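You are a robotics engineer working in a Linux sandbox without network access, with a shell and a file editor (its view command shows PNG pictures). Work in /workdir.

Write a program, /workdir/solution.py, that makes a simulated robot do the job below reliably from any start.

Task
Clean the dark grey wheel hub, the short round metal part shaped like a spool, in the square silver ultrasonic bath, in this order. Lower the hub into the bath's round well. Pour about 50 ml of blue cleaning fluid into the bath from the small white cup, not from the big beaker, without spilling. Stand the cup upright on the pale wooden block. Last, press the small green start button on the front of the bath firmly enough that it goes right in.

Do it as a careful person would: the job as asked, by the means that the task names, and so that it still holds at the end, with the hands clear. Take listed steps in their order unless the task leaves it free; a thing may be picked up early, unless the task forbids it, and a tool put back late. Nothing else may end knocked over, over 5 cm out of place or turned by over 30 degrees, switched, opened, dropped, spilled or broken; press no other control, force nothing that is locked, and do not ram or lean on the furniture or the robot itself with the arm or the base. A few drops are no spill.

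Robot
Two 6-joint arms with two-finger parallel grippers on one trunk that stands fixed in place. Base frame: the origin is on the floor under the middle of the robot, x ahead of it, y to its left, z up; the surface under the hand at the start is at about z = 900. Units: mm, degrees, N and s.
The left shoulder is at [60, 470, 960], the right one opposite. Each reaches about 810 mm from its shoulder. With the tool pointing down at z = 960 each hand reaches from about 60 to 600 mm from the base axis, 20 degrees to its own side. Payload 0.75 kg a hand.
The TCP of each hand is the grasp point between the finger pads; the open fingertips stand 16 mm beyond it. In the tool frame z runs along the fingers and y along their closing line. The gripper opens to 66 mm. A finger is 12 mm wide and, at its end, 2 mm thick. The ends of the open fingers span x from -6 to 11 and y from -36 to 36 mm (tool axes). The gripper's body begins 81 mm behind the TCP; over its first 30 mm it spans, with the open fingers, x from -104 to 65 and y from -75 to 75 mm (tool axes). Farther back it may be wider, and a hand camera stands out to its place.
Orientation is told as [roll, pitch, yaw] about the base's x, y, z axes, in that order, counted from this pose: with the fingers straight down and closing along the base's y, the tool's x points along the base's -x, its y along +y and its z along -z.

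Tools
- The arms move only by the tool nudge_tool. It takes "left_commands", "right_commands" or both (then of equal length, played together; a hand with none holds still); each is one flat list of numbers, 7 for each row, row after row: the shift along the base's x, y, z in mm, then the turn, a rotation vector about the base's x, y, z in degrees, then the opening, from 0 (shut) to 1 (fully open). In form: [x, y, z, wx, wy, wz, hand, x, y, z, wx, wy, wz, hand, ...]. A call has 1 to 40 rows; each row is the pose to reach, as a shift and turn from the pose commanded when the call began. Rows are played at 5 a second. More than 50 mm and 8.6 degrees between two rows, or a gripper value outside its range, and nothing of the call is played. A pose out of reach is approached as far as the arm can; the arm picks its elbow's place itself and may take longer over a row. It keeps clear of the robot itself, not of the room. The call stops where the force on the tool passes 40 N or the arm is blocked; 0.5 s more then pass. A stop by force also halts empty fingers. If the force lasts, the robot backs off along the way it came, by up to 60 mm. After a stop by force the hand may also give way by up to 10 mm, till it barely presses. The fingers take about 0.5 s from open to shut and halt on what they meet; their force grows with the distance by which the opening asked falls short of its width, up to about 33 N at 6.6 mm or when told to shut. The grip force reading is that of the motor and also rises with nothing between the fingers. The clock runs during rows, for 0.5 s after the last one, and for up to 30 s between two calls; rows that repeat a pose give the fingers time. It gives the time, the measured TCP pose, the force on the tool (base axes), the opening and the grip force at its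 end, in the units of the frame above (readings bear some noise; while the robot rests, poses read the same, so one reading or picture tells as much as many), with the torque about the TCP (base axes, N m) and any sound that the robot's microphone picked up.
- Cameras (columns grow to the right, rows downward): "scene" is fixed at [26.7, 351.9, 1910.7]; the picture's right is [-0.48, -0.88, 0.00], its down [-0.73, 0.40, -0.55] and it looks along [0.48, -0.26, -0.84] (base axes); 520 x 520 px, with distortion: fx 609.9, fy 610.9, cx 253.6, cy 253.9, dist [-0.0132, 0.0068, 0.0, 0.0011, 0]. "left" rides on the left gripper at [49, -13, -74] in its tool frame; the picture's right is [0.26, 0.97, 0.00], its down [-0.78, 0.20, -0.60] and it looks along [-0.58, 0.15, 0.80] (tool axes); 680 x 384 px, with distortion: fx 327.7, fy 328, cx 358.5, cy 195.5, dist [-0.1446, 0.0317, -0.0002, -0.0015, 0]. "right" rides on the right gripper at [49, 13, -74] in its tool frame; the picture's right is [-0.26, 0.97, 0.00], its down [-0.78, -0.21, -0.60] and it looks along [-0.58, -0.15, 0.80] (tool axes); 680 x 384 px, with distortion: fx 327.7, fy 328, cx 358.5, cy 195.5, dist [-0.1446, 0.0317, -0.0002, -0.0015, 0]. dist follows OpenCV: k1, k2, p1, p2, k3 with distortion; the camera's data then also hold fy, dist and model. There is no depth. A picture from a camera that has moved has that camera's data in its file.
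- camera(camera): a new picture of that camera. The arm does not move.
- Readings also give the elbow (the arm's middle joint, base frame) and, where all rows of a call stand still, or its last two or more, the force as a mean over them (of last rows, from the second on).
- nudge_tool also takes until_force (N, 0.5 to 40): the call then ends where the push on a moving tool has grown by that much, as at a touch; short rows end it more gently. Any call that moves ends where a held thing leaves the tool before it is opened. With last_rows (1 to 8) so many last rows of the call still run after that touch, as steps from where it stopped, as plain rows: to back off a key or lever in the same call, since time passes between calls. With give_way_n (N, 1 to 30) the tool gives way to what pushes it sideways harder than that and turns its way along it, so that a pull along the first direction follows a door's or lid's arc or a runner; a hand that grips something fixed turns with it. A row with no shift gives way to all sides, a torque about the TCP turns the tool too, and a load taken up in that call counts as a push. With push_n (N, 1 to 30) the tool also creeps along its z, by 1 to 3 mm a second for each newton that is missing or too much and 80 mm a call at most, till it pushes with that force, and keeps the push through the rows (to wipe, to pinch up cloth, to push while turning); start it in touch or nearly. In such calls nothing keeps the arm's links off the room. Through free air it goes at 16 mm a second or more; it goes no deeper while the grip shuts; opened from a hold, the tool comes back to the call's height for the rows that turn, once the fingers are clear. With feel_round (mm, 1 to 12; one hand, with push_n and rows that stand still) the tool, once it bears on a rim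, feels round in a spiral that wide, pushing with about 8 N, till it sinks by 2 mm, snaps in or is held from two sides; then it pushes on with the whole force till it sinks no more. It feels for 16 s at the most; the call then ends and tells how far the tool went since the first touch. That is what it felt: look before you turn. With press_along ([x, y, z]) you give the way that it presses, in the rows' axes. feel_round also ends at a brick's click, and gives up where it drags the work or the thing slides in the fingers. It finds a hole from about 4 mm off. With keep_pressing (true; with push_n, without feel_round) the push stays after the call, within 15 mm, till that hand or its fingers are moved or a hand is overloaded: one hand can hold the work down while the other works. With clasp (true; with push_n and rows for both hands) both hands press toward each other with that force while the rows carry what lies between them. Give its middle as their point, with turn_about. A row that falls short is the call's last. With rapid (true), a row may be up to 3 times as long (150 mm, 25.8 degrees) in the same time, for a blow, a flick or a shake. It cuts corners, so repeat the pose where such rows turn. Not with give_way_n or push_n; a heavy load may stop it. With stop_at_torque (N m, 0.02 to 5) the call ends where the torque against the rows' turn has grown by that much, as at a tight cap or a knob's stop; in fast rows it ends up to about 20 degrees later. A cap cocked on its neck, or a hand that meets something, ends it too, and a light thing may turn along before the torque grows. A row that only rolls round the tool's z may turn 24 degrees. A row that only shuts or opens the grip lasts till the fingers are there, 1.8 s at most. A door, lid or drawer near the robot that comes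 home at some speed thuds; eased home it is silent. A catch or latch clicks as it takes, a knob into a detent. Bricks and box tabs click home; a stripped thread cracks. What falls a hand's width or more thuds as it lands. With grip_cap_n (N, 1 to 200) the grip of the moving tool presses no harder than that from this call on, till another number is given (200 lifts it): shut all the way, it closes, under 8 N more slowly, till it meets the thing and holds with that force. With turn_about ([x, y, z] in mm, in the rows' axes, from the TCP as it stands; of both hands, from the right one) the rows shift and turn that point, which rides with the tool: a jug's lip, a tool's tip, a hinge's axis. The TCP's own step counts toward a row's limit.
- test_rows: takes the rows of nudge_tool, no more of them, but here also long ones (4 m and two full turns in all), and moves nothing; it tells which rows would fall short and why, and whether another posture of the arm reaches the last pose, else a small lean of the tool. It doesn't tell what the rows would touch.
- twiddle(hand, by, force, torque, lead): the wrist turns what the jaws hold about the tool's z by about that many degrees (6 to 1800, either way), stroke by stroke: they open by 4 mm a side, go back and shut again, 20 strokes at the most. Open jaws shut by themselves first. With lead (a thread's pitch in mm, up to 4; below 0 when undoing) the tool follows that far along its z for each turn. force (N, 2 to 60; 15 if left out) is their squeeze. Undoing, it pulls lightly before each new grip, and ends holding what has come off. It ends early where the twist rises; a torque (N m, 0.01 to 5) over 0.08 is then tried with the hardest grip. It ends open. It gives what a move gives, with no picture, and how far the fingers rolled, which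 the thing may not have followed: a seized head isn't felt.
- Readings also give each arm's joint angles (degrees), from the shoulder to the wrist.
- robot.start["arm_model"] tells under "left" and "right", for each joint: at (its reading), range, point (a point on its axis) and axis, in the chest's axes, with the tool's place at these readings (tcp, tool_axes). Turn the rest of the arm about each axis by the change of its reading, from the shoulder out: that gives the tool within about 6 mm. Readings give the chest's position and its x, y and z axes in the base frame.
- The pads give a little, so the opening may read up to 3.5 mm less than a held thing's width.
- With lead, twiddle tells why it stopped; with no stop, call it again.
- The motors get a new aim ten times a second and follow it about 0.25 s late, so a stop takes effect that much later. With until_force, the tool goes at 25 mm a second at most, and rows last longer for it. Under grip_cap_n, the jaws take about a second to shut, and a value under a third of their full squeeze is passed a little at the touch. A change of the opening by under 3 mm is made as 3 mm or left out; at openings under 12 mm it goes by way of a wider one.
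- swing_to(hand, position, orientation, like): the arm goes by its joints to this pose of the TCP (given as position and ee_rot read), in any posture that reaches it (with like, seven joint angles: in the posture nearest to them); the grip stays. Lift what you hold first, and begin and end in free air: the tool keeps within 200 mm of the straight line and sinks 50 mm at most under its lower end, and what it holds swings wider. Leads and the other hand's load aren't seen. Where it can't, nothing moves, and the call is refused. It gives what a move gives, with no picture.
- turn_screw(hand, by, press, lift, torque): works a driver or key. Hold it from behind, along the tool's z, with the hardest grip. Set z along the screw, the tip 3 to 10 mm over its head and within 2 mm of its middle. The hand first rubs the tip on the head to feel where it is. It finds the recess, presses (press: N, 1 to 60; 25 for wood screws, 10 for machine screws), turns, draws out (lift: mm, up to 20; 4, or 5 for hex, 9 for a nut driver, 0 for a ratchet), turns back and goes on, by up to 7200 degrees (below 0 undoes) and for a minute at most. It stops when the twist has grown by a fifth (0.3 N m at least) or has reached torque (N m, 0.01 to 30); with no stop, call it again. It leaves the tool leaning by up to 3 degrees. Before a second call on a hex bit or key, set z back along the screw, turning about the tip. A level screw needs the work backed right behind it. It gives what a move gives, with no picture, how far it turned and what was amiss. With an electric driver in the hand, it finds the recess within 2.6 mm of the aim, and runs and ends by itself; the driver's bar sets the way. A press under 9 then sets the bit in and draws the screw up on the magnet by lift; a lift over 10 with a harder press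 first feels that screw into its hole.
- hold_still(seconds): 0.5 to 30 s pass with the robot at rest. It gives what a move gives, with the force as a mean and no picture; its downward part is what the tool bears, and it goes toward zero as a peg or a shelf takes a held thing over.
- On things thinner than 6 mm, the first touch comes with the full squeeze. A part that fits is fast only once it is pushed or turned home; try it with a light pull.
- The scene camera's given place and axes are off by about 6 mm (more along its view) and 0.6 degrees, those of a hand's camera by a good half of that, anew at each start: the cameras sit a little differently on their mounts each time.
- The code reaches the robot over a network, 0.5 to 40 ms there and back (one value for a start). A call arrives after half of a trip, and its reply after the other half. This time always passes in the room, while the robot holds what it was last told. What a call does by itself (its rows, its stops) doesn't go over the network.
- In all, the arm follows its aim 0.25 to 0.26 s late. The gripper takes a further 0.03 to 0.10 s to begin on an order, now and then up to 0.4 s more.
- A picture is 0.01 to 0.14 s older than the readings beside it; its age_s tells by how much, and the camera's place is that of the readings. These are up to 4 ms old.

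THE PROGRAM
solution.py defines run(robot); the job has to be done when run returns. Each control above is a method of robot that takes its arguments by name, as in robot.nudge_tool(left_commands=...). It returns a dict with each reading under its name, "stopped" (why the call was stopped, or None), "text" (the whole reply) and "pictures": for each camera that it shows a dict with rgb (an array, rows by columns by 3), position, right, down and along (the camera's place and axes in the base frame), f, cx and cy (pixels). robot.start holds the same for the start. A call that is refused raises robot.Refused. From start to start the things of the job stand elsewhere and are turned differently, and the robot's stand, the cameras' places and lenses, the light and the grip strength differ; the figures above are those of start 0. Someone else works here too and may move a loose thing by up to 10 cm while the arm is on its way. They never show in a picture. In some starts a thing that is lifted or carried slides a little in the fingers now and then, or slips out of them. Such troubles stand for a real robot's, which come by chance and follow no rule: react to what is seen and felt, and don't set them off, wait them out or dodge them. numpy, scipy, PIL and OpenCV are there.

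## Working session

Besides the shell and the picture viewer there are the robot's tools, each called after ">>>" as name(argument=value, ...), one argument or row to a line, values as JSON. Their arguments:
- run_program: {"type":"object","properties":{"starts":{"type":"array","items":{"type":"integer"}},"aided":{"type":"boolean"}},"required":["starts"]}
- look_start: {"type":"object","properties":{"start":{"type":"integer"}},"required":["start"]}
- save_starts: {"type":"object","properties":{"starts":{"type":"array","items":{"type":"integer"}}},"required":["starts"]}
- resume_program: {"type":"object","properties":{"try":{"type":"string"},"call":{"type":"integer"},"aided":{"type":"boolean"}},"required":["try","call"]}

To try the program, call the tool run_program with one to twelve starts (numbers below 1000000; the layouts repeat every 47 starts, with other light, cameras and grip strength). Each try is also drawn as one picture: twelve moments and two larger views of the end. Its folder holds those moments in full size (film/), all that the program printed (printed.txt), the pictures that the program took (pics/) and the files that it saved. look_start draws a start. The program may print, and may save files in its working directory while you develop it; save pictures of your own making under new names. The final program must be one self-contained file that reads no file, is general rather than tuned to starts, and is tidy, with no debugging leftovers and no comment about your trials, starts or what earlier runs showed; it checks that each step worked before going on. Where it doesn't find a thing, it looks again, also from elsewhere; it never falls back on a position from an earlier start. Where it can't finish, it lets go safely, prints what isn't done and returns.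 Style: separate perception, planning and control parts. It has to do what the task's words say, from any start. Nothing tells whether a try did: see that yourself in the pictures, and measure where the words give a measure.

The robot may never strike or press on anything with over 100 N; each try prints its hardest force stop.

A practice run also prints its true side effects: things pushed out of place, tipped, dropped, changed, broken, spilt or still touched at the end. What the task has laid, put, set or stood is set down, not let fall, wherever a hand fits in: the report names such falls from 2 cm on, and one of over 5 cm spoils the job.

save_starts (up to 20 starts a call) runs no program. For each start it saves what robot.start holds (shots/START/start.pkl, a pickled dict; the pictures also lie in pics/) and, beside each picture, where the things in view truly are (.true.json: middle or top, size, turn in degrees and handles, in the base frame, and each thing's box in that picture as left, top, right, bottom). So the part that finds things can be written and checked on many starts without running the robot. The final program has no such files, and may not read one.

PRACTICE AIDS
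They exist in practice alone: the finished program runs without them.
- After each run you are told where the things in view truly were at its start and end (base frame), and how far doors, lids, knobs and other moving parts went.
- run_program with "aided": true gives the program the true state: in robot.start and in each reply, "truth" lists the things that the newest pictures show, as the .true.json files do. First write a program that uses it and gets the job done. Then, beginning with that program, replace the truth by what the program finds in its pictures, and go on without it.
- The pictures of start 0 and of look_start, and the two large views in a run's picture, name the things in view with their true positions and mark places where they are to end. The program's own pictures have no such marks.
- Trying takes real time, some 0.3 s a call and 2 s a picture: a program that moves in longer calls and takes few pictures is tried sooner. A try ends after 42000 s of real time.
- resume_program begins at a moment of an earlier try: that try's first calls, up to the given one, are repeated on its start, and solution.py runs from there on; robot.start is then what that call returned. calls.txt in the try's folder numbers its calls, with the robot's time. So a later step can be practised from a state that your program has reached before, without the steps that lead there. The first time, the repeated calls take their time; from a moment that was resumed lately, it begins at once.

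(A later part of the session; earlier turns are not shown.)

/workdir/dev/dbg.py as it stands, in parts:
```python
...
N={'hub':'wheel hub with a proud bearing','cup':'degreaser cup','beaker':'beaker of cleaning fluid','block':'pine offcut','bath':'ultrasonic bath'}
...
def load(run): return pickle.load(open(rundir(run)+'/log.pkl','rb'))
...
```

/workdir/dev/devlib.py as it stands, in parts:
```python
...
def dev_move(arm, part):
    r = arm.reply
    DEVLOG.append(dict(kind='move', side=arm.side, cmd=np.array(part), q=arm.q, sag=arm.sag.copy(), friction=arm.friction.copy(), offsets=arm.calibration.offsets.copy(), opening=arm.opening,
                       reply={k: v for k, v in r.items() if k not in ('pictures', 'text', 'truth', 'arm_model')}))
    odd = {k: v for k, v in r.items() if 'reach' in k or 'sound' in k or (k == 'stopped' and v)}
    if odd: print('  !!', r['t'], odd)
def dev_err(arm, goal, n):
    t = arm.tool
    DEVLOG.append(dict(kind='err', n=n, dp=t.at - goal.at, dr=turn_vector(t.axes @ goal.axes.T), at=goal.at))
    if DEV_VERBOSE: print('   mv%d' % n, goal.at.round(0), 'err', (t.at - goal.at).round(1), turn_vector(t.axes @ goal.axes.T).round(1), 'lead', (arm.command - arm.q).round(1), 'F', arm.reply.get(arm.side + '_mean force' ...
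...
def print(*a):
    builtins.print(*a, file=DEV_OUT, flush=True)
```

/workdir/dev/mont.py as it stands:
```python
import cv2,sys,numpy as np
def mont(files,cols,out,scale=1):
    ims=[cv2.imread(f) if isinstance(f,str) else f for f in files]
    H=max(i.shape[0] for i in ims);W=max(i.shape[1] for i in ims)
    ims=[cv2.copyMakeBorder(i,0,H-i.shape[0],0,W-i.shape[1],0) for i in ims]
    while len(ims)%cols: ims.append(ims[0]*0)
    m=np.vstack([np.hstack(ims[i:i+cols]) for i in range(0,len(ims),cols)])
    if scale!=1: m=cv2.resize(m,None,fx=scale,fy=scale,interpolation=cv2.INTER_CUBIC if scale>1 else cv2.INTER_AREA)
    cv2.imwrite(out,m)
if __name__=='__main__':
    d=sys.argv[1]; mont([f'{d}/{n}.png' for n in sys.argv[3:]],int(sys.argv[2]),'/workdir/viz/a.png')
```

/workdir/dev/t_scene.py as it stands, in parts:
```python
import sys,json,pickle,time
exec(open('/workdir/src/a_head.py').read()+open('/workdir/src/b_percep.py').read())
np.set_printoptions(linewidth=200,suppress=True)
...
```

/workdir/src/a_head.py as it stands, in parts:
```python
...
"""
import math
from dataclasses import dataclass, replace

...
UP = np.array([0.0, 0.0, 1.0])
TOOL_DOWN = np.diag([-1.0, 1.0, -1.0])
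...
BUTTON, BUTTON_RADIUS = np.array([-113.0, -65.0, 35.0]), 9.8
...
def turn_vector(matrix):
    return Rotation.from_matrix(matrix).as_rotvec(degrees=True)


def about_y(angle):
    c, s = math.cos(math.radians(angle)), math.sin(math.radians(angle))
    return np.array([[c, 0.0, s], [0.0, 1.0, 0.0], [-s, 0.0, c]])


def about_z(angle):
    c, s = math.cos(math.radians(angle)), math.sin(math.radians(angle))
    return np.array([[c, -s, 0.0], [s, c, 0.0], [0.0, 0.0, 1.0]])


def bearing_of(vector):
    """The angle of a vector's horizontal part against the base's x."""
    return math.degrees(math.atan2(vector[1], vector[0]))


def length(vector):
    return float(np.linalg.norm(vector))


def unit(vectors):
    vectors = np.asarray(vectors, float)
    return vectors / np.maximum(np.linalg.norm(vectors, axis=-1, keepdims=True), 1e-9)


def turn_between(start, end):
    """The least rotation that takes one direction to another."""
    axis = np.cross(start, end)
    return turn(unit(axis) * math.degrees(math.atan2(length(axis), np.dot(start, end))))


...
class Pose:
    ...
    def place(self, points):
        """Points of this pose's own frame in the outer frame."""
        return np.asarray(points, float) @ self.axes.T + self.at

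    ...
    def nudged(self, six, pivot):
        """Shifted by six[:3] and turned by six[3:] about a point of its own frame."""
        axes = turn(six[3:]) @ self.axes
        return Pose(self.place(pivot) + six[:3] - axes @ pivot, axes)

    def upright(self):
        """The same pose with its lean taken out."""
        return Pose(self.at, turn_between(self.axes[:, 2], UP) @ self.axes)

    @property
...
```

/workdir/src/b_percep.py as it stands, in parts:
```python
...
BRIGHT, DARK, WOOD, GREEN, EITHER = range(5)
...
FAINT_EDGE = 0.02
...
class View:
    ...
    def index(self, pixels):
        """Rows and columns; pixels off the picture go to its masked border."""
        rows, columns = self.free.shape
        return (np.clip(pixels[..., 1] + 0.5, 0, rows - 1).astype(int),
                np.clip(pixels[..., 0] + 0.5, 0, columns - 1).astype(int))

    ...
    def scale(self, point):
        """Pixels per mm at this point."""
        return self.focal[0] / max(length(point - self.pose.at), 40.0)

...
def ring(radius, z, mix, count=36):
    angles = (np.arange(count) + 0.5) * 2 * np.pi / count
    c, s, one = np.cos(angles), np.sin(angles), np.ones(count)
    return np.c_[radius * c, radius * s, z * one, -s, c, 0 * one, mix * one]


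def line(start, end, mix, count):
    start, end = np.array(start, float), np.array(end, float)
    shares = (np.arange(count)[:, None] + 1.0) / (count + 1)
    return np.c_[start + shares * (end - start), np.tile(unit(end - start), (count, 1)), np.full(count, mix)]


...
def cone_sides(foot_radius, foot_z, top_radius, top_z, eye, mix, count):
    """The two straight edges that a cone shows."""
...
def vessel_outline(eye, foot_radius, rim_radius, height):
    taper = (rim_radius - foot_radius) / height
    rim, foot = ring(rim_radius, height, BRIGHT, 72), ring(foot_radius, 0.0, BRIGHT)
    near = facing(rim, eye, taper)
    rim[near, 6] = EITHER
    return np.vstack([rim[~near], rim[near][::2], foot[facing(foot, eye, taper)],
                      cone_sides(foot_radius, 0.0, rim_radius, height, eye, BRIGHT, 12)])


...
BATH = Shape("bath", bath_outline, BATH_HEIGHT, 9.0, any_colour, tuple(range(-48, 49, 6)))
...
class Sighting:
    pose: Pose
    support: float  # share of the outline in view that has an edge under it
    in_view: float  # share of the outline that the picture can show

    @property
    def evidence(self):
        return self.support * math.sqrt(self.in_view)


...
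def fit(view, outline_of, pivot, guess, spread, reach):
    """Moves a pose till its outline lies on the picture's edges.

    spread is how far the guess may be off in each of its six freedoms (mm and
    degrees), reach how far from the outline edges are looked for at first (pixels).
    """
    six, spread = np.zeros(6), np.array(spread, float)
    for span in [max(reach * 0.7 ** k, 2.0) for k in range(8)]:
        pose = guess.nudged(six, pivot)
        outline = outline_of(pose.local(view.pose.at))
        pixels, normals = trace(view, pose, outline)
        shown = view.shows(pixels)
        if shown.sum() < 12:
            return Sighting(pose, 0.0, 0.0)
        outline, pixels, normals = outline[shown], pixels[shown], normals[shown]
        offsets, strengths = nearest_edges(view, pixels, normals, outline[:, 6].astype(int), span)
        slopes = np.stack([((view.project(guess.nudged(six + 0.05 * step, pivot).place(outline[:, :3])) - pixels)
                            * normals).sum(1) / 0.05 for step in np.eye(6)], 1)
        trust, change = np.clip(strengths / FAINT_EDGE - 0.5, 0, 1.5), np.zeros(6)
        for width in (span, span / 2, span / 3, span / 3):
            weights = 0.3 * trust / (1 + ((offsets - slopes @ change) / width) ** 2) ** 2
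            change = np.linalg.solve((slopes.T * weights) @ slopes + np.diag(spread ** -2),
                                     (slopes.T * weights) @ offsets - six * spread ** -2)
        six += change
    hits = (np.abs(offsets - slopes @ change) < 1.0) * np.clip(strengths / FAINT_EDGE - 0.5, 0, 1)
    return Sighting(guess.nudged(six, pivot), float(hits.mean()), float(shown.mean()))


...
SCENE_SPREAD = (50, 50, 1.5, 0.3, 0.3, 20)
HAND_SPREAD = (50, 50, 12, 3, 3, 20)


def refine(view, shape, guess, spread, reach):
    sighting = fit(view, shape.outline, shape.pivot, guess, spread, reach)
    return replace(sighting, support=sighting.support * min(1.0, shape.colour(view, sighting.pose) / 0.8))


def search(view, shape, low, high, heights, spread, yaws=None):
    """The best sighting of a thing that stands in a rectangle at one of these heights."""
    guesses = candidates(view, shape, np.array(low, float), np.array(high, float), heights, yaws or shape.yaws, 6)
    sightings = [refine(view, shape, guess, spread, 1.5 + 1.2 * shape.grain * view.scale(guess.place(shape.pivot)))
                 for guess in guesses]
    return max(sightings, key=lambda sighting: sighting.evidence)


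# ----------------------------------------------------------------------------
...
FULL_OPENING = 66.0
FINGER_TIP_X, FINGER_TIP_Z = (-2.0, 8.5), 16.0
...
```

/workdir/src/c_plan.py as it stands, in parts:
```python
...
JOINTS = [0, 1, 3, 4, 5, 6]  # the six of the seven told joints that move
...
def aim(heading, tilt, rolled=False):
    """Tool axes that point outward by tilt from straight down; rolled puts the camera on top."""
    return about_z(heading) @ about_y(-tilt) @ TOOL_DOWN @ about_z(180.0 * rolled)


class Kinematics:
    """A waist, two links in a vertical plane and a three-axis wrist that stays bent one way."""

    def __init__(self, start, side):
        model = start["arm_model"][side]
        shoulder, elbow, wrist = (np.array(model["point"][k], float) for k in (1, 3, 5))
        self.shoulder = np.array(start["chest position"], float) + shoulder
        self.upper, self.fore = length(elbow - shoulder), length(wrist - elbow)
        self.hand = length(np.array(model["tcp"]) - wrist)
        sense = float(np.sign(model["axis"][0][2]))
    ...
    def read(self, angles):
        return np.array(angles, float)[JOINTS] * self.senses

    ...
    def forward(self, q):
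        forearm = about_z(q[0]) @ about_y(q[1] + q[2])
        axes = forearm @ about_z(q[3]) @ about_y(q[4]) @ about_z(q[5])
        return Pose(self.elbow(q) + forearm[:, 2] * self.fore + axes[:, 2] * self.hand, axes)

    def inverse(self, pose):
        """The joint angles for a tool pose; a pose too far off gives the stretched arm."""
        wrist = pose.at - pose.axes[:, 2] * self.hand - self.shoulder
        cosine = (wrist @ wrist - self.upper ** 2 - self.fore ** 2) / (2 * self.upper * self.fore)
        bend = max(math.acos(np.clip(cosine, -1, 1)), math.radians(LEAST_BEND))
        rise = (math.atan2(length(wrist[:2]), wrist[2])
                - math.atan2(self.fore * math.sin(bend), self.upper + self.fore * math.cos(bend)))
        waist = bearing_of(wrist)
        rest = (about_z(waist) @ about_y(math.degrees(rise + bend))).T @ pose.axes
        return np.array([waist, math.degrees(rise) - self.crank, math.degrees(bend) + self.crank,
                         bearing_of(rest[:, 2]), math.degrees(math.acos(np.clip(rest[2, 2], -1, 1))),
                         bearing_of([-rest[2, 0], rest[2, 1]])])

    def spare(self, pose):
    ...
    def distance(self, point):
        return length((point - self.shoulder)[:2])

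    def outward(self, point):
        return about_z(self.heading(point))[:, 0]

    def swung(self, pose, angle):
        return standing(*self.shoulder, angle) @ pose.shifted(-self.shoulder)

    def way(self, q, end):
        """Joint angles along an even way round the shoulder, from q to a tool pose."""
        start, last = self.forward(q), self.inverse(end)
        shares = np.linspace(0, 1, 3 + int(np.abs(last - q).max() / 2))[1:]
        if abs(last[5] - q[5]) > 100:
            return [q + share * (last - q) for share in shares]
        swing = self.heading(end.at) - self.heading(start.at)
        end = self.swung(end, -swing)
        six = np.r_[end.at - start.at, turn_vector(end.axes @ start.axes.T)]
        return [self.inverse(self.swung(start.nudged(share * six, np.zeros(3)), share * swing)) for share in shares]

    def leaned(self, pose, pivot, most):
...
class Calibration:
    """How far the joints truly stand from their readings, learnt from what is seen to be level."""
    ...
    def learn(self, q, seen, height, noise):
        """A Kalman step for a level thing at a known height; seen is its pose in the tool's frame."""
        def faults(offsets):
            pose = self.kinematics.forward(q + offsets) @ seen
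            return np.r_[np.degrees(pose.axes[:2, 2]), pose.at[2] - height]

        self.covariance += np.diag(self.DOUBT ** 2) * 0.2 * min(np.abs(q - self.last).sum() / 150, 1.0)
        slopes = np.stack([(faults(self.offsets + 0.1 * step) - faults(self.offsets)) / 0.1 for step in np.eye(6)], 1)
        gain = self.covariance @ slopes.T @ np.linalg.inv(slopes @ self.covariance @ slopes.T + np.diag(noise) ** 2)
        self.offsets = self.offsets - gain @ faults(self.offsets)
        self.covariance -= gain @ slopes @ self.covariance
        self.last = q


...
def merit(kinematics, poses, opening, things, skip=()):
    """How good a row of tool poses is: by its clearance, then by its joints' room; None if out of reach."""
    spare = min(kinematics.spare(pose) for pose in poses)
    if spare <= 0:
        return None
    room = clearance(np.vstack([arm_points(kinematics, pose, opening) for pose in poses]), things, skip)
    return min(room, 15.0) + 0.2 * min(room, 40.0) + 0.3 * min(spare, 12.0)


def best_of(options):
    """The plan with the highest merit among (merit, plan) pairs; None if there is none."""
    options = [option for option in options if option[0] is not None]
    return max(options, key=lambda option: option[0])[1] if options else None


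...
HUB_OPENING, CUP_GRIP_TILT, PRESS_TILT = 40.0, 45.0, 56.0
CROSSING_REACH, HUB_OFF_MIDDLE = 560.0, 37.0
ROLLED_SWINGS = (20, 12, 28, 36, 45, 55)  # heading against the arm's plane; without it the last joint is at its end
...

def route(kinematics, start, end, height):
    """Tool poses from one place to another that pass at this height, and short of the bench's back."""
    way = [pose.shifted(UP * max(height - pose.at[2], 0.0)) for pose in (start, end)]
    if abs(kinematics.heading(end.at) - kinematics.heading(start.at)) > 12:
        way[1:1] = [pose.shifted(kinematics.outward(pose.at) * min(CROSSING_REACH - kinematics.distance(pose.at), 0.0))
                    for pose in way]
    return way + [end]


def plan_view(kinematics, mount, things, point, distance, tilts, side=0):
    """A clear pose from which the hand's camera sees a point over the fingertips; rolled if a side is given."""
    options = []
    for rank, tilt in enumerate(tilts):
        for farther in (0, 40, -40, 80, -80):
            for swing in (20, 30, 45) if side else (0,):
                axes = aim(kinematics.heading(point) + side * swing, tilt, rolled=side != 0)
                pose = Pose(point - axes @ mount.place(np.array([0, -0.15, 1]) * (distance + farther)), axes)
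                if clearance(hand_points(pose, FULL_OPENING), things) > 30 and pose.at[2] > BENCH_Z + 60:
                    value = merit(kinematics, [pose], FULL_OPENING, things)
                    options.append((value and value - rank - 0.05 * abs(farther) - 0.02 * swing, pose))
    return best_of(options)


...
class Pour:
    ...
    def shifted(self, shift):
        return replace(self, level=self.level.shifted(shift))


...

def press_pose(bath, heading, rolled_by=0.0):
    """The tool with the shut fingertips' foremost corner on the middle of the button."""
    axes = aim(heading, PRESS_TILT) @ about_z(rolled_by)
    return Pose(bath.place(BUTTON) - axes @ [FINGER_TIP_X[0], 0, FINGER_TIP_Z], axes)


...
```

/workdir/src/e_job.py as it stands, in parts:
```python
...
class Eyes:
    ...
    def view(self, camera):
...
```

```bash
cd /workdir && cat > /tmp/a.py <<'EOF'
exec(open('/workdir/dev/dbg.py').read())
R=[]
for i in range(40):
    T={t['name']:t for c in('scene','left','right') for t in json.load(open(f'/workdir/shots/{i}/pics/000_{c}.true.json'))['things']}
    if i==0:
        for k,t in T.items(): print(k,t.get('centre'),t.get('size'))
    s=T.get('bench polisher switch'); b=T[N['bath']]['centre']; k=T[N['block']]['centre']
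    if s: R.append(np.r_[np.array(b[:2])-s['centre'][:2],np.array(k[:2])-s['centre'][:2],np.array(k[:2])-b[:2],np.hypot(k[0]-60,k[1]-470),np.hypot(b[0]-60,b[1]-470)])
R=np.array(R); print(len(R)); print(R.min(0),R.max(0)); print(np.sort(R[:,6]).round()); print(np.sort(R[:,7]).round())
EOF
python3 /tmp/a.py; sed -n 1,12p runs/016_start1/calls.txt; python3 - <<'EOF'
import pickle
L=pickle.load(open('/workdir/runs/009_start0/log.pkl','rb'))
print(set(e['reply']['stopped'] for e in L if e['kind']=='move'))
print(L[5]['reply'].keys() if L[5]['kind']=='move' else '')
EOF
```

```text
wheel hub with a proud bearing [323.0, 132.0, 922.0] [68.0, 68.0, 45.0]
ultrasonic bath [727.0, 265.0, 970.0] [200.0, 205.0, 140.0]
degreaser cup [503.0, 85.0, 935.0] [68.0, 66.0, 70.0]
pine offcut [335.0, -29.0, 917.0] [140.0, 90.0, 34.0]
ultrasonic bath start button [605.0, 242.0, 935.0] None
tarnished brass strip [329.0, -415.0, 906.0] [180.0, 30.0, 12.0]
beaker of cleaning fluid [468.0, 430.0, 965.0] [96.0, 94.0, 130.0]
oily rag [370.0, 344.0, 902.0] None
greasy sprocket [360.0, -650.0, 901.0] [87.0, 87.0, 3.0]
red charger lead [451.0, 615.0, 908.0] None
red charger clip [488.0, 660.0, 946.0] [27.0, 28.0, 50.0]
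rusty steel bar [388.0, -200.0, 906.0] [180.0, 30.0, 12.0]
black charger clip [488.0, 740.0, 946.0] [27.0, 28.0, 50.0]
hub bearing [323.0, 132.0, 950.0] None
black charger lead [451.0, 785.0, 908.0] None
car charger dial [647.0, 658.0, 975.0] None
25
[  10.          327.         -298.          105.         -399.         -364.          462.53324205  566.71862507] [ 149.          549.          -88.          311.         -104.         -110.          781.04865405  713.23768829]
[463. 470. 547. 559. 575. 576. 579. 580. 589. 591. 596. 607. 615. 626. 626. 633. 658. 658. 658. 663. 715. 720. 751. 754. 781.]
[567. 598. 607. 618. 618. 631. 639. 642. 653. 655. 663. 666. 668. 672. 673. 676. 677. 688. 694. 698. 701. 707. 707. 708. 713.]
1 2.1 s swing_to
2 4.3 s nudge_tool
3 6.0 s nudge_tool
4 7.3 s nudge_tool
5 8.7 s nudge_tool
6 10.0 s nudge_tool
7 11.3 s nudge_tool
8 12.5 s nudge_tool
9 13.7 s swing_to
10 15.0 s nudge_tool
11 16.5 s nudge_tool
12 17.9 s nudge_tool
{None, 'stopped in row 19 (left hand): the held thing left the tool; the commanded pose is now the measured one'}
```

View /workdir/start0/pics/000_scene.png

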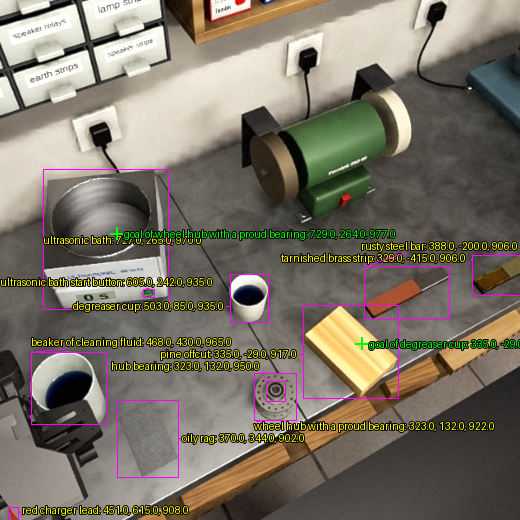

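```bash
cd /workdir && mkdir -p old && cp -r src old/src3 && python3 - <<'EOF'
import re
def sub(path, a, b, n=1):
    s=open(path).read(); assert s.count(a)>=1,(path,a); open(path,'w').write(s.replace(a,b,n))
H='src/a_head.py'; P='src/b_percep.py'; C='src/c_plan.py'
sub(H,'import math\n','import itertools\nimport math\n')
sub(H,'''    def upright(self):
        """The same pose with its lean taken out."""
        return Pose(self.at, turn_between(self.axes[:, 2], UP) @ self.axes)
''','''    def upright(self, pivot=(0.0, 0.0, 0.0)):
        """The same pose with its lean taken out, about a point of its own frame."""
        axes = turn_between(self.axes[:, 2], UP) @ self.axes
        return Pose(self.place(pivot) - axes @ pivot, axes)
''')
# perception
sub(P,'''    rim, foot = ring(rim_radius, height, BRIGHT, 72), ring(foot_radius, 0.0, BRIGHT)''','''    rim, foot = ring(rim_radius, height, BRIGHT, 72), ring(foot_radius, 0.0, EITHER)''')
sub(P,'''cone_sides(foot_radius, 0.0, rim_radius, height, eye, BRIGHT, 12)])''','''cone_sides(foot_radius, 0.0, rim_radius, height, eye, EITHER, 12)])''')
sub(P,'''    support: float  # share of the outline in view that has an edge under it
    in_view: float  # share of the outline that the picture can show
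''','''    support: float = 0.0  # share of the outline in view that has an edge under it
    in_view: float = 0.0  # share of the outline that the picture can show
    doubt: np.ndarray = None  # how far the pose may be off in each of its six freedoms
''')
sub(P,'''            return Sighting(pose, 0.0, 0.0)
''','''            return Sighting(pose, doubt=spread)
''')
sub(P,'''            change = np.linalg.solve((slopes.T * weights) @ slopes + np.diag(spread ** -2),
                                     (slopes.T * weights) @ offsets - six * spread ** -2)
        six += change
    hits = (np.abs(offsets - slopes @ change) < 1.0) * np.clip(strengths / FAINT_EDGE - 0.5, 0, 1)
    return Sighting(guess.nudged(six, pivot), float(hits.mean()), float(shown.mean()))
''','''            covariance = np.linalg.inv((slopes.T * weights) @ slopes + np.diag(spread ** -2))
            change = covariance @ ((slopes.T * weights) @ offsets - six * spread ** -2)
        six += change
    tolerance = np.clip(0.35 * view.scale(pose.place(pivot)), 1.0, 1.6)
    hits = (np.abs(offsets - slopes @ change) < tolerance) * np.clip(strengths / FAINT_EDGE - 0.5, 0, 1)
    return Sighting(guess.nudged(six, pivot), float(hits.mean()), float(shown.mean()), np.sqrt(np.diag(covariance)))
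''')
sub(P,'''HAND_SPREAD = (50, 50, 12, 3, 3, 20)
''','''HAND_SPREAD = (50, 50, 12, 3, 3, 20)
HELD_SPREAD = (4, 4, 4, 5, 5, 0.1)
SEEN, SURELY_SEEN = 0.45, 0.8  # bounds for a sighting's support
''')
sub(P,'''    return max(sightings, key=lambda sighting: sighting.evidence)

''','''    return best_seen(sightings)


def best_seen(sightings):
    return max(sightings, key=lambda sighting: sighting.evidence)


def locate(view, shape, believed, around, spread, yaws=None):
    """A sighting of a standing thing where it is believed to be or, failing that, within some mm of there."""
    sighting = refine(view, shape, believed, spread, 2 + 6 * view.scale(believed.place(shape.pivot)))
    if sighting.support > SURELY_SEEN and sighting.pose.lean < 3.0:
        return sighting
    heights = believed.at[2] + (np.array([0.0, -1.5, 1.5]) * spread[2] if spread[2] > 5 else np.zeros(1))
    return best_seen([sighting, search(view, shape, believed.at[:2] - around, believed.at[:2] + around, heights, spread, yaws)])


def locate_held(view, shape, tool, grip):
    """A sighting of a thing in the hand, which may have slid down or swung about the fingers' closing line."""
    believed, best = tool @ grip.inverse(), None
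    for drop, swing in itertools.product((0, 5), (0, 9, -9, 18, -18)):
        guess = believed.nudged(np.r_[-drop * UP, swing * tool.axes[:, 1]], grip.at)
        sighting = refine(view, shape, guess, HELD_SPREAD, 4 * view.scale(guess.place(shape.pivot)))
        if best is None or sighting.support > best.support + 0.03:
            best = sighting
        if best.support > SURELY_SEEN - 0.1:
            break
    return best

''')
# kinematics
sub(C,'''        waist = bearing_of(wrist)
        rest = (about_z(waist) @ about_y(math.degrees(rise + bend))).T @ pose.axes
        return np.array([waist, math.degrees(rise) - self.crank, math.degrees(bend) + self.crank,
                         bearing_of(rest[:, 2]), math.degrees(math.acos(np.clip(rest[2, 2], -1, 1))),
                         bearing_of([-rest[2, 0], rest[2, 1]])])
''','''        return self.pointing([bearing_of(wrist), math.degrees(rise) - self.crank, math.degrees(bend) + self.crank], pose.axes)

    def pointing(self, q, axes):
        """The joint angles that keep waist, shoulder and elbow of q and give the tool these axes."""
        rest = (about_z(q[0]) @ about_y(q[1] + q[2])).T @ axes
        return np.r_[q[:3], bearing_of(rest[:, 2]), math.degrees(math.acos(np.clip(rest[2, 2], -1, 1))),
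                     bearing_of([-rest[2, 0], rest[2, 1]])]

    def bend(self, pose):
        return self.inverse(pose)[2] - self.crank
''')
sub(C,'''        if abs(last[5] - q[5]) > 100:
            return [q + share * (last - q) for share in shares]
        swing = self.heading(end.at) - self.heading(start.at)
        end = self.swung(end, -swing)
        six = np.r_[end.at - start.at, turn_vector(end.axes @ start.axes.T)]
        return [self.inverse(self.swung(start.nudged(share * six, np.zeros(3)), share * swing)) for share in shares]
''','''        swing, roll = self.heading(end.at) - self.heading(start.at), last[5] - q[5]
        end = self.swung(Pose(end.at, end.axes @ about_z(-roll)), -swing)
        six = np.r_[end.at - start.at, turn_vector(end.axes @ start.axes.T)]
        way = np.array([self.inverse(self.swung(start.nudged(share * six, np.zeros(3)), share * swing)) for share in shares])
        way[:, 5] = q[5] + (way[:, 5] - q[5] + 180) % 360 - 180 + shares * roll
        return list(way)

    def stairs(self, path, slack, least_bend):
        """Splits a path into legs in which, near full reach, shoulder and elbow never turn against each other.

        If they do, their friction reads as a force that stops the arm.  The joint that raises the hand
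        goes first, by at most slack mm at a time.
        """
        steps = np.diff(path, axis=0)
        opposed = (steps[:, 1] * steps[:, 2] < 0) & (path[1:, 2] + path[:-1, 2] < 2 * (least_bend + self.crank))
        levers = np.radians([0.0, self.upper + self.fore, self.fore])
        legs, end = [], 0
        for raising, run in itertools.groupby(opposed * np.where(steps[:, 1] < 0, 1, 2)):
            start, end = end, end + len(list(run))
            part = path[start:end + 1]
            if not raising:
                legs.append(part)
                continue
            rise = (part[0, raising] - part[:, raising]) * levers[raising]
            treads = resampled(part, rise, np.linspace(0, rise[-1], 2 + int(rise[-1] / slack)))
            for low, high in zip(treads, treads[1:]):
                corner = (low + high) / 2
                axes = self.forward(corner).axes
                corner[raising], corner[3 - raising] = high[raising], low[3 - raising]
                corner = self.pointing(corner, axes)
                legs += [np.array([low, corner]), np.array([corner, high])]
        return legs
''')
sub(C,'''class Kinematics:
''','''def resampled(path, marks, wanted):
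    return np.stack([np.interp(wanted, marks, angles) for angles in np.transpose(path)], 1)


class Kinematics:
''')
sub(C,'''        gain = self.covariance @ slopes.T @ np.linalg.inv(slopes @ self.covariance @ slopes.T + np.diag(noise) ** 2)
        self.offsets = self.offsets - gain @ faults(self.offsets)
''','''        fault, expected = faults(self.offsets), slopes @ self.covariance @ slopes.T + np.diag(noise) ** 2
        surprise = fault @ np.linalg.solve(expected, fault)
        gain = self.covariance @ slopes.T @ np.linalg.inv(expected) * min(1.0, 12.0 / max(surprise, 1e-6))
        self.offsets = self.offsets - gain @ fault
''')
sub(C,'''    return min(room, 15.0) + 0.2 * min(room, 40.0) + 0.3 * min(spare, 12.0)
''','''    bend = min(kinematics.bend(pose) for pose in poses)
    return min(room, 15.0) + 0.2 * min(room, 40.0) + 0.3 * min(spare, 12.0) + 0.1 * min(bend, 50.0)
''')
sub(C,'''    """How good a row of tool poses is: by its clearance, then by its joints' room; None if out of reach."""''','''    """How good a row of tool poses is: by its clearance, then by its joints' room; None if out of reach."""''')
sub(C,'CROSSING_REACH, HUB_OFF_MIDDLE = 560.0, 37.0','CROSSING_REACH, HUB_OFF_MIDDLE = 620.0, 37.0')
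s=open(C).read()
a=s.index('def route('); b=s.index('def plan_view(')
s=s[:a]+'''def withdrawn(tool):
    """Back from what the open fingers stand round and up, pitching down so that the elbow need not bend much."""
    ahead = unit(tool.axes[:, 2] * [1, 1, 0])
    return tool.nudged(np.r_[45 * UP - 50 * ahead, 12 * np.cross(UP, tool.axes[:, 2])], np.zeros(3))


def route(kinematics, start, end, height):
    """Tool poses from one place to another that pass at this height, and short of the bench's back."""
    if length((end.at - start.at)[:2]) < 30 and abs(kinematics.inverse(end)[5] - kinematics.inverse(start)[5]) < 45:
        return [end]
    crossing = abs(kinematics.heading(end.at) - kinematics.heading(start.at)) > 12

    def raised(pose, least_bend):
        pose = pose.shifted(UP * max(height - pose.at[2], 0.0))
        for _ in range(30):
            if kinematics.bend(pose) < least_bend or crossing and kinematics.distance(pose.at) > CROSSING_REACH:
                pose = pose.shifted(-8 * kinematics.outward(pose.at))
        return pose

    bends = [min(kinematics.bend(pose), 50.0) - 1 for pose in (start, end)]
    return [raised(start, bends[0]), raised(end, bends[1]), end]


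'''+s[b:]
a=s.index('def press_pose(')
s=s[:a]+'''def press_pose(bath, heading, depth=0.0):
    """The tool with the shut fingertips' foremost corner on the middle of the button, or so much deeper."""
    axes = aim(heading, PRESS_TILT)
    return Pose(bath.place(BUTTON + [depth, 0, 0]) - axes @ [FINGER_TIP_X[0], 0, FINGER_TIP_Z], axes)


def before_button(bath, heading):
    return press_pose(bath, heading, -45.0).shifted(28 * UP)


def plan_press(kinematics, things):
    """The heading in which the hand best presses the button."""
    bath, options = things[BATH].upright(), []
    for swing in range(-30, 31, 5):
        heading = bearing_of(bath.axes[:, 0]) + swing
        way = [press_pose(bath, heading), before_button(bath, heading), before_button(bath, heading).shifted(40 * UP)]
        value = merit(kinematics, way, FULL_OPENING, things, [BATH])
        options.append((value and value - 0.15 * abs(swing), heading))
    return best_of(options)


def plan_watch(kinematics, mount, point):
    """A pose for the idle hand, out of the working arm's way, from which its camera sees a point and the bench before it."""
    eye = kinematics.shoulder + [230.0, 40.0, 270.0]
    along = about_z(bearing_of(point - eye)) @ about_y(125.0) @ UP
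    right = unit(np.cross(UP, along))
    return Pose(eye, np.c_[right, np.cross(along, right), along]) @ mount.inverse()
'''
open(C,'w').write(s)
EOF
cat > src/d_control.py <<'EOF'
# ----------------------------------------------------------------------------
# Control: the arm
# ----------------------------------------------------------------------------

ROW_SHIFT, ROW_TURN, ROW_ROLL, ROWS_A_CALL = 24.0, 4.5, 11.0, 40
JOINT_FRICTION = np.array([0.12, 0.7, 0.5, 0.25, 0.22, 0.22])  # degrees by which a joint trails its command
MOST_SAG = np.array([1.0, 5.0, 4.0, 2.5, 3.0, 2.5])


class Setback(Exception):
    """A step has gone wrong; a new attempt may mend that."""


def eased(count, depth):
    """Shares of a way for so many rows, slower at both ends."""
    shares = np.linspace(0, 1, 1 + count)
    return shares - depth * np.sin(2 * np.pi * shares) / (2 * np.pi)


class Motion:
    """Rows of joint commands to be played in one go; each leads the wanted angles by the joints' friction and sag."""

    def __init__(self, arm):
        self.arm, self.kinematics, self.offsets = arm, arm.kinematics, arm.calibration.offsets
        self.q, self.lead, self.opening = arm.q, arm.command - arm.q, arm.opening
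        self.senses, self.rows = np.zeros(6), []

    @property
    def tool(self):
        return self.kinematics.forward(self.q + self.offsets)

    def path(self, poses):
        path = [self.q + self.offsets]
        for pose in poses:
            path += self.kinematics.way(path[-1], pose)
        return np.array(path) - self.offsets

    def hold(self, rows):
        self.rows += [np.r_[self.q + self.lead, self.opening]] * rows
        return self

    def fingers(self, opening, rows=0):
        self.opening = opening
        return self.hold(rows)

    def relax(self):
        """Takes back the lead, so that the joints press on nothing."""
        self.lead, self.senses = self.arm.sag, np.zeros(6)
        return self.hold(1)

    def step(self, before, q, least):
        arm, moving = self.arm, np.abs(q - before) > least
        self.q, self.senses = q, np.where(moving, np.sign(q - before), self.senses)
        self.lead = np.where(moving, arm.sag + self.senses * arm.friction, self.lead)
        if moving[1] != moving[2] and q[2] - self.kinematics.crank < arm.stair_bend:
            busy, idle = (1, 2) if moving[1] else (2, 1)
            self.lead[idle], self.senses[idle] = arm.sag[idle] + 0.3 * self.senses[busy] * arm.friction[idle], 0.0
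        self.hold(1)

    def along(self, path, pace=1.0, slack=15.0):
        for leg in self.kinematics.stairs(path, slack, self.arm.stair_bend):
            poses = [self.kinematics.forward(q) for q in leg]
            rolls = np.abs(np.diff(leg[:, 5]))
            marks = np.cumsum([0.0] + [max(length(b.at - a.at) / ROW_SHIFT, length(turn_vector(b.axes @ a.axes.T)) / ROW_ROLL,
                                           length(turn_vector(turn_between(a.axes[:, 2], b.axes[:, 2]))) / ROW_TURN,
                                           roll / ROW_ROLL, np.abs(step[:5]).max() / 7, 1e-6)
                                       for a, b, roll, step in zip(poses, poses[1:], rolls, np.diff(leg, axis=0))])
            angles = resampled(leg, marks, marks[-1] * eased(1 + int(1.4 * marks[-1] / pace), 0.4))
            for before, q in zip(angles, angles[1:]):
                self.step(before, q, 0.05 / len(angles))
            self.hold(1)
        return self

    def through(self, *poses, pace=1.0, slack=15.0):
        return self.along(self.path(poses), pace, slack)

    def roll(self, pose, rate):
        """Turns the last joint alone to where this pose has it, at so many degrees a second."""
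        change = np.eye(6)[5] * (self.kinematics.inverse(pose) - self.offsets - self.q)
        angles = self.q + eased(1 + int(5 * length(change) / rate), 0.5)[:, None] * change
        for before, q in zip(angles, angles[1:]):
            self.step(before, q, 1e-6)
        return self


class Arm:
    """Brings one arm's joints to wanted readings, and learns their friction and sag as it goes."""

    def __init__(self, robot, side):
        self.robot, self.side = robot, side
        self.kinematics = Kinematics(robot.start, side)
        self.calibration = Calibration(self.kinematics)
        self.take(robot.start)
        self.command, self.opening, self.home = self.q, FULL_OPENING, self.tool
        self.sag, self.friction, self.senses = np.zeros(6), JOINT_FRICTION.copy(), np.zeros(6)
        self.stair_bend, self.sounds = 42.0, []

    def take(self, reply):
        self.reply, self.width = reply, reply[self.side + "_width"]
        self.q = self.kinematics.read(reply[self.side + "_joint angles"])

    @property
    def tool(self):
        return self.kinematics.forward(self.q + self.calibration.offsets)

    def within_limits(self, commands):
        return np.clip(commands, self.kinematics.limits[:, 0] + 6, self.kinematics.limits[:, 1] - 6)

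    def swing(self, command):
        """Goes to a joint command in a way that makes the commanded pose known exactly."""
        self.command = self.within_limits(command)
        pose, like = self.kinematics.forward(self.command), np.zeros(7)
        like[JOINTS] = self.command * self.kinematics.senses
        angles = Rotation.from_matrix(pose.axes @ TOOL_DOWN).as_euler("xyz", degrees=True)
        try:
            self.take(self.robot.swing_to(hand=self.side, position=pose.at.tolist(), orientation=angles.tolist(),
                                          like=like.tolist()))
        except self.robot.Refused as refusal:
            self.command = self.q
            raise Setback("the arm cannot swing there: %s" % refusal)
        dev_move(self, [self.command])  # DEV

    def play(self, rows, **options):
        """Plays rows of joint commands and openings; tells whether all of them ran."""
        commands = self.within_limits(rows[:, :6])
        poses = [self.kinematics.forward(q) for q in [self.command, *commands]]
        if any(length(b.at - a.at) > 49 or length(turn_vector(b.axes @ a.axes.T)) > 8.4 for a, b in zip(poses, poses[1:])):
            options["rapid"] = True
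        flat = np.ravel([np.r_[pose.at - poses[0].at, turn_vector(pose.axes @ poses[0].axes.T), opening / FULL_OPENING]
                         for pose, opening in zip(poses[1:], rows[:, 6])])
        try:
            self.take(self.robot.nudge_tool(**{self.side + "_commands": flat.tolist()}, **options))
        except self.robot.Refused as refusal:
            raise Setback("a move was refused: %s" % refusal)
        self.command, self.opening = commands[-1], rows[-1, 6]
        self.sounds.append(str(self.reply.get("heard")))
        dev_move(self, commands)  # DEV
        return not self.reply["stopped"] and not any("out of reach" in key for key in self.reply)

    def perform(self, motion, free=True, **options):
        """Plays a motion and tells whether it ran to its end; a slip or a real obstacle is a setback."""
        start, rows = self.q, np.array(motion.rows)
        for part in np.array_split(rows, -(-len(rows) // ROWS_A_CALL)):
            if not self.play(part, **options):
                reason = self.reply["stopped"] or "a pose is out of reach"
                self.swing(self.q + self.sag)
                if "left the tool" in reason or self.reply["stopped"] or self.q[2] - self.kinematics.crank > 65:
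                    raise Setback(reason)
                self.stair_bend = min(self.stair_bend + 8, 66.0)
                return False
        if free:
            self.learn(motion.senses, short=np.abs(self.q - start).max() < 6)
        return True

    def learn(self, senses, short):
        """What a joint trails by in free air is its sag plus its friction; a short move back tells the two apart."""
        lead = self.command - self.q
        surplus = senses * (lead - self.sag) - self.friction
        friction = self.friction + 0.35 * surplus * (short & (senses * self.senses < 0))
        self.friction = np.clip(friction, 0.4 * JOINT_FRICTION, 2.0 * JOINT_FRICTION)
        self.sag = np.clip(np.where(senses != 0, lead - senses * self.friction, self.sag), -MOST_SAG, MOST_SAG)
        self.senses = np.where(senses != 0, senses, self.senses)

    def follow(self, path, pace=1.0, slack=15.0, free=True):
        """Leads the joints along a path, and takes it up again after a stop."""
        for _ in range(4):
            if self.perform(Motion(self).along(path, pace, slack), free):
                return
            path = np.vstack([self.q, path[min(np.abs(path - self.q).sum(1).argmin() + 1, len(path) - 1):]])
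        raise Setback("the arm is blocked")

    def move(self, *poses, within=None, pace=1.0, slack=15.0, free=True):
        """Moves the tool through poses and, if asked, homes in till it is within some mm of the last."""
        path = Motion(self).path(poses)
        self.follow(path, pace, slack, free)
        goal = self.kinematics.forward(path[-1] + self.calibration.offsets)
        dev_err(self, goal, 0)  # DEV
        for _ in range(6 if within else 0):
            tool = self.tool
            if max(length(goal.at - tool.at), 1.5 * length(turn_vector(goal.axes @ tool.axes.T))) < within:
                break
            self.follow(np.array([self.q, path[-1]]))
            dev_err(self, goal, _ + 1)  # DEV

    def travel(self, pose, height, within=None, pace=1.3):
        """Moves the tool to a pose by way of a safe height."""
        self.move(*route(self.kinematics, self.tool, pose, height), within=within, pace=pace, slack=TRAVEL_SLACK)

    def lower(self, pose, depths, pace=0.6):
        """Lowers the tool to a pose and past it by these depths in turn, till something bears it; tells whether it does."""
        for depth in depths:
            goal = pose.shifted(-depth * UP)
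            self.move(goal, pace=pace, slack=25.0, free=False)
            if self.tool.at[2] - goal.at[2] > 3.0:
                return True
        return False

    def grip(self, force):
        """Shuts the fingers on a thing; a light grip takes longer."""
        self.perform(Motion(self).fingers(0.0, 4 if force > 30 else 8), grip_cap_n=force)
EOF
sed -i 's/^MOST_SAG = .*/&\nTRAVEL_SLACK = 70.0/' src/d_control.py
python3 - <<'EOF'
import pickle
L=pickle.load(open('/workdir/runs/013_start2/log.pkl','rb'))
for e in L:
    if e['kind']=='move' and e['reply'].get('heard'): print(e['reply'])
EOF
```

```text
(no output)
```

```bash
cd /workdir && python3 - <<'EOF'
import pickle,glob
for f in sorted(glob.glob('/workdir/runs/01[1-5]*/log.pkl')):
  for e in pickle.load(open(f,'rb')):
    if e['kind']=='move' and e['reply'].get('heard'): print(f,e['reply']['t'],repr(e['reply']['heard']))
print(e if e['kind']=='move' else '')
EOF
cat runs/012_start2/printed.txt | head -40; ls runs/012_start2 runs/013_start2; cat dev/x_pour.py
```

```text
/workdir/runs/012_start2/log.pkl 185.3 'click'

-3 [-3.1 -0.5  0.2] [-13.   6.   2.] None None [-42.  20. 104.  81.  24. -96.]
    [-0.0]
1 [ 0.2 -0.4 -2.9] [-17.   5.   2.] None None [-42.  21. 103.  81.  24. -95.]
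    [1.1]
4 [ 2.2 -1.8 -3.5] [-18.   5.   2.] click None [-42.  22. 102.  80.  24. -94.]
    [2.9]
7 [ 4.8 -1.7 -4. ] [-20.   6.   3.] None None [-42.  22. 102.  80.  24. -94.]
    [4.0]
10 [ 7.2 -1.9 -3.4] [-21.   5.   3.] None None [-41.  22. 101.  79.  24. -93.]
    [4.0]
13 [10.1 -1.6 -3.5] [-22.   4.   1.] None None [-41.  23. 100.  78.  24. -92.]
    [4.0]
16 [12.8 -2.3 -4.2] [-22.   5.   3.] None None [-41.  23. 100.  78.  24. -92.]
    [4.0]
20 [16.5 -2.3 -5.8] [-23.   6.   3.] None None [-41.  24.  99.  77.  24. -91.]
    [4.0]
24 [21.2 -2.6 -4.8] [-21.   5.   2.] None None [-41.  25.  98.  76.  24. -89.]
    [4.0]
28 [25.4 -3.  -3.5] [-22.   4.   4.] None None [-40.  25.  96.  75.  24. -88.]
    [4.0]
None
runs/012_start2:
calls.txt
film
film.png
log.pkl
out.txt
pics
printed.txt
solution.py

runs/013_start2:
calls.txt
film
film.png
log.pkl
out.txt
pics
printed.txt
solution.py
RATE, HOLD, OVER = 35.0, 0.6, 0.0
def dev_pour(job, pour, grip, volume):
    arm = job.arm
    first, last = tilt_keeping(volume), tilt_keeping(volume - 50)
    say('POUR', round(volume, 1), round(first), round(last + OVER), RATE, HOLD)
    arm.roll(pour.tool(last + OVER), RATE, HOLD)
    job.fluid(grip); job.eyes.view('scene'); print(arm.reply['t'], arm.reply['left_force'])
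    arm.roll(pour.tool(first - 16), 25.0)
    print(arm.reply['t'])
def resumed(job):
    job.pour(); job.stand_cup()
```

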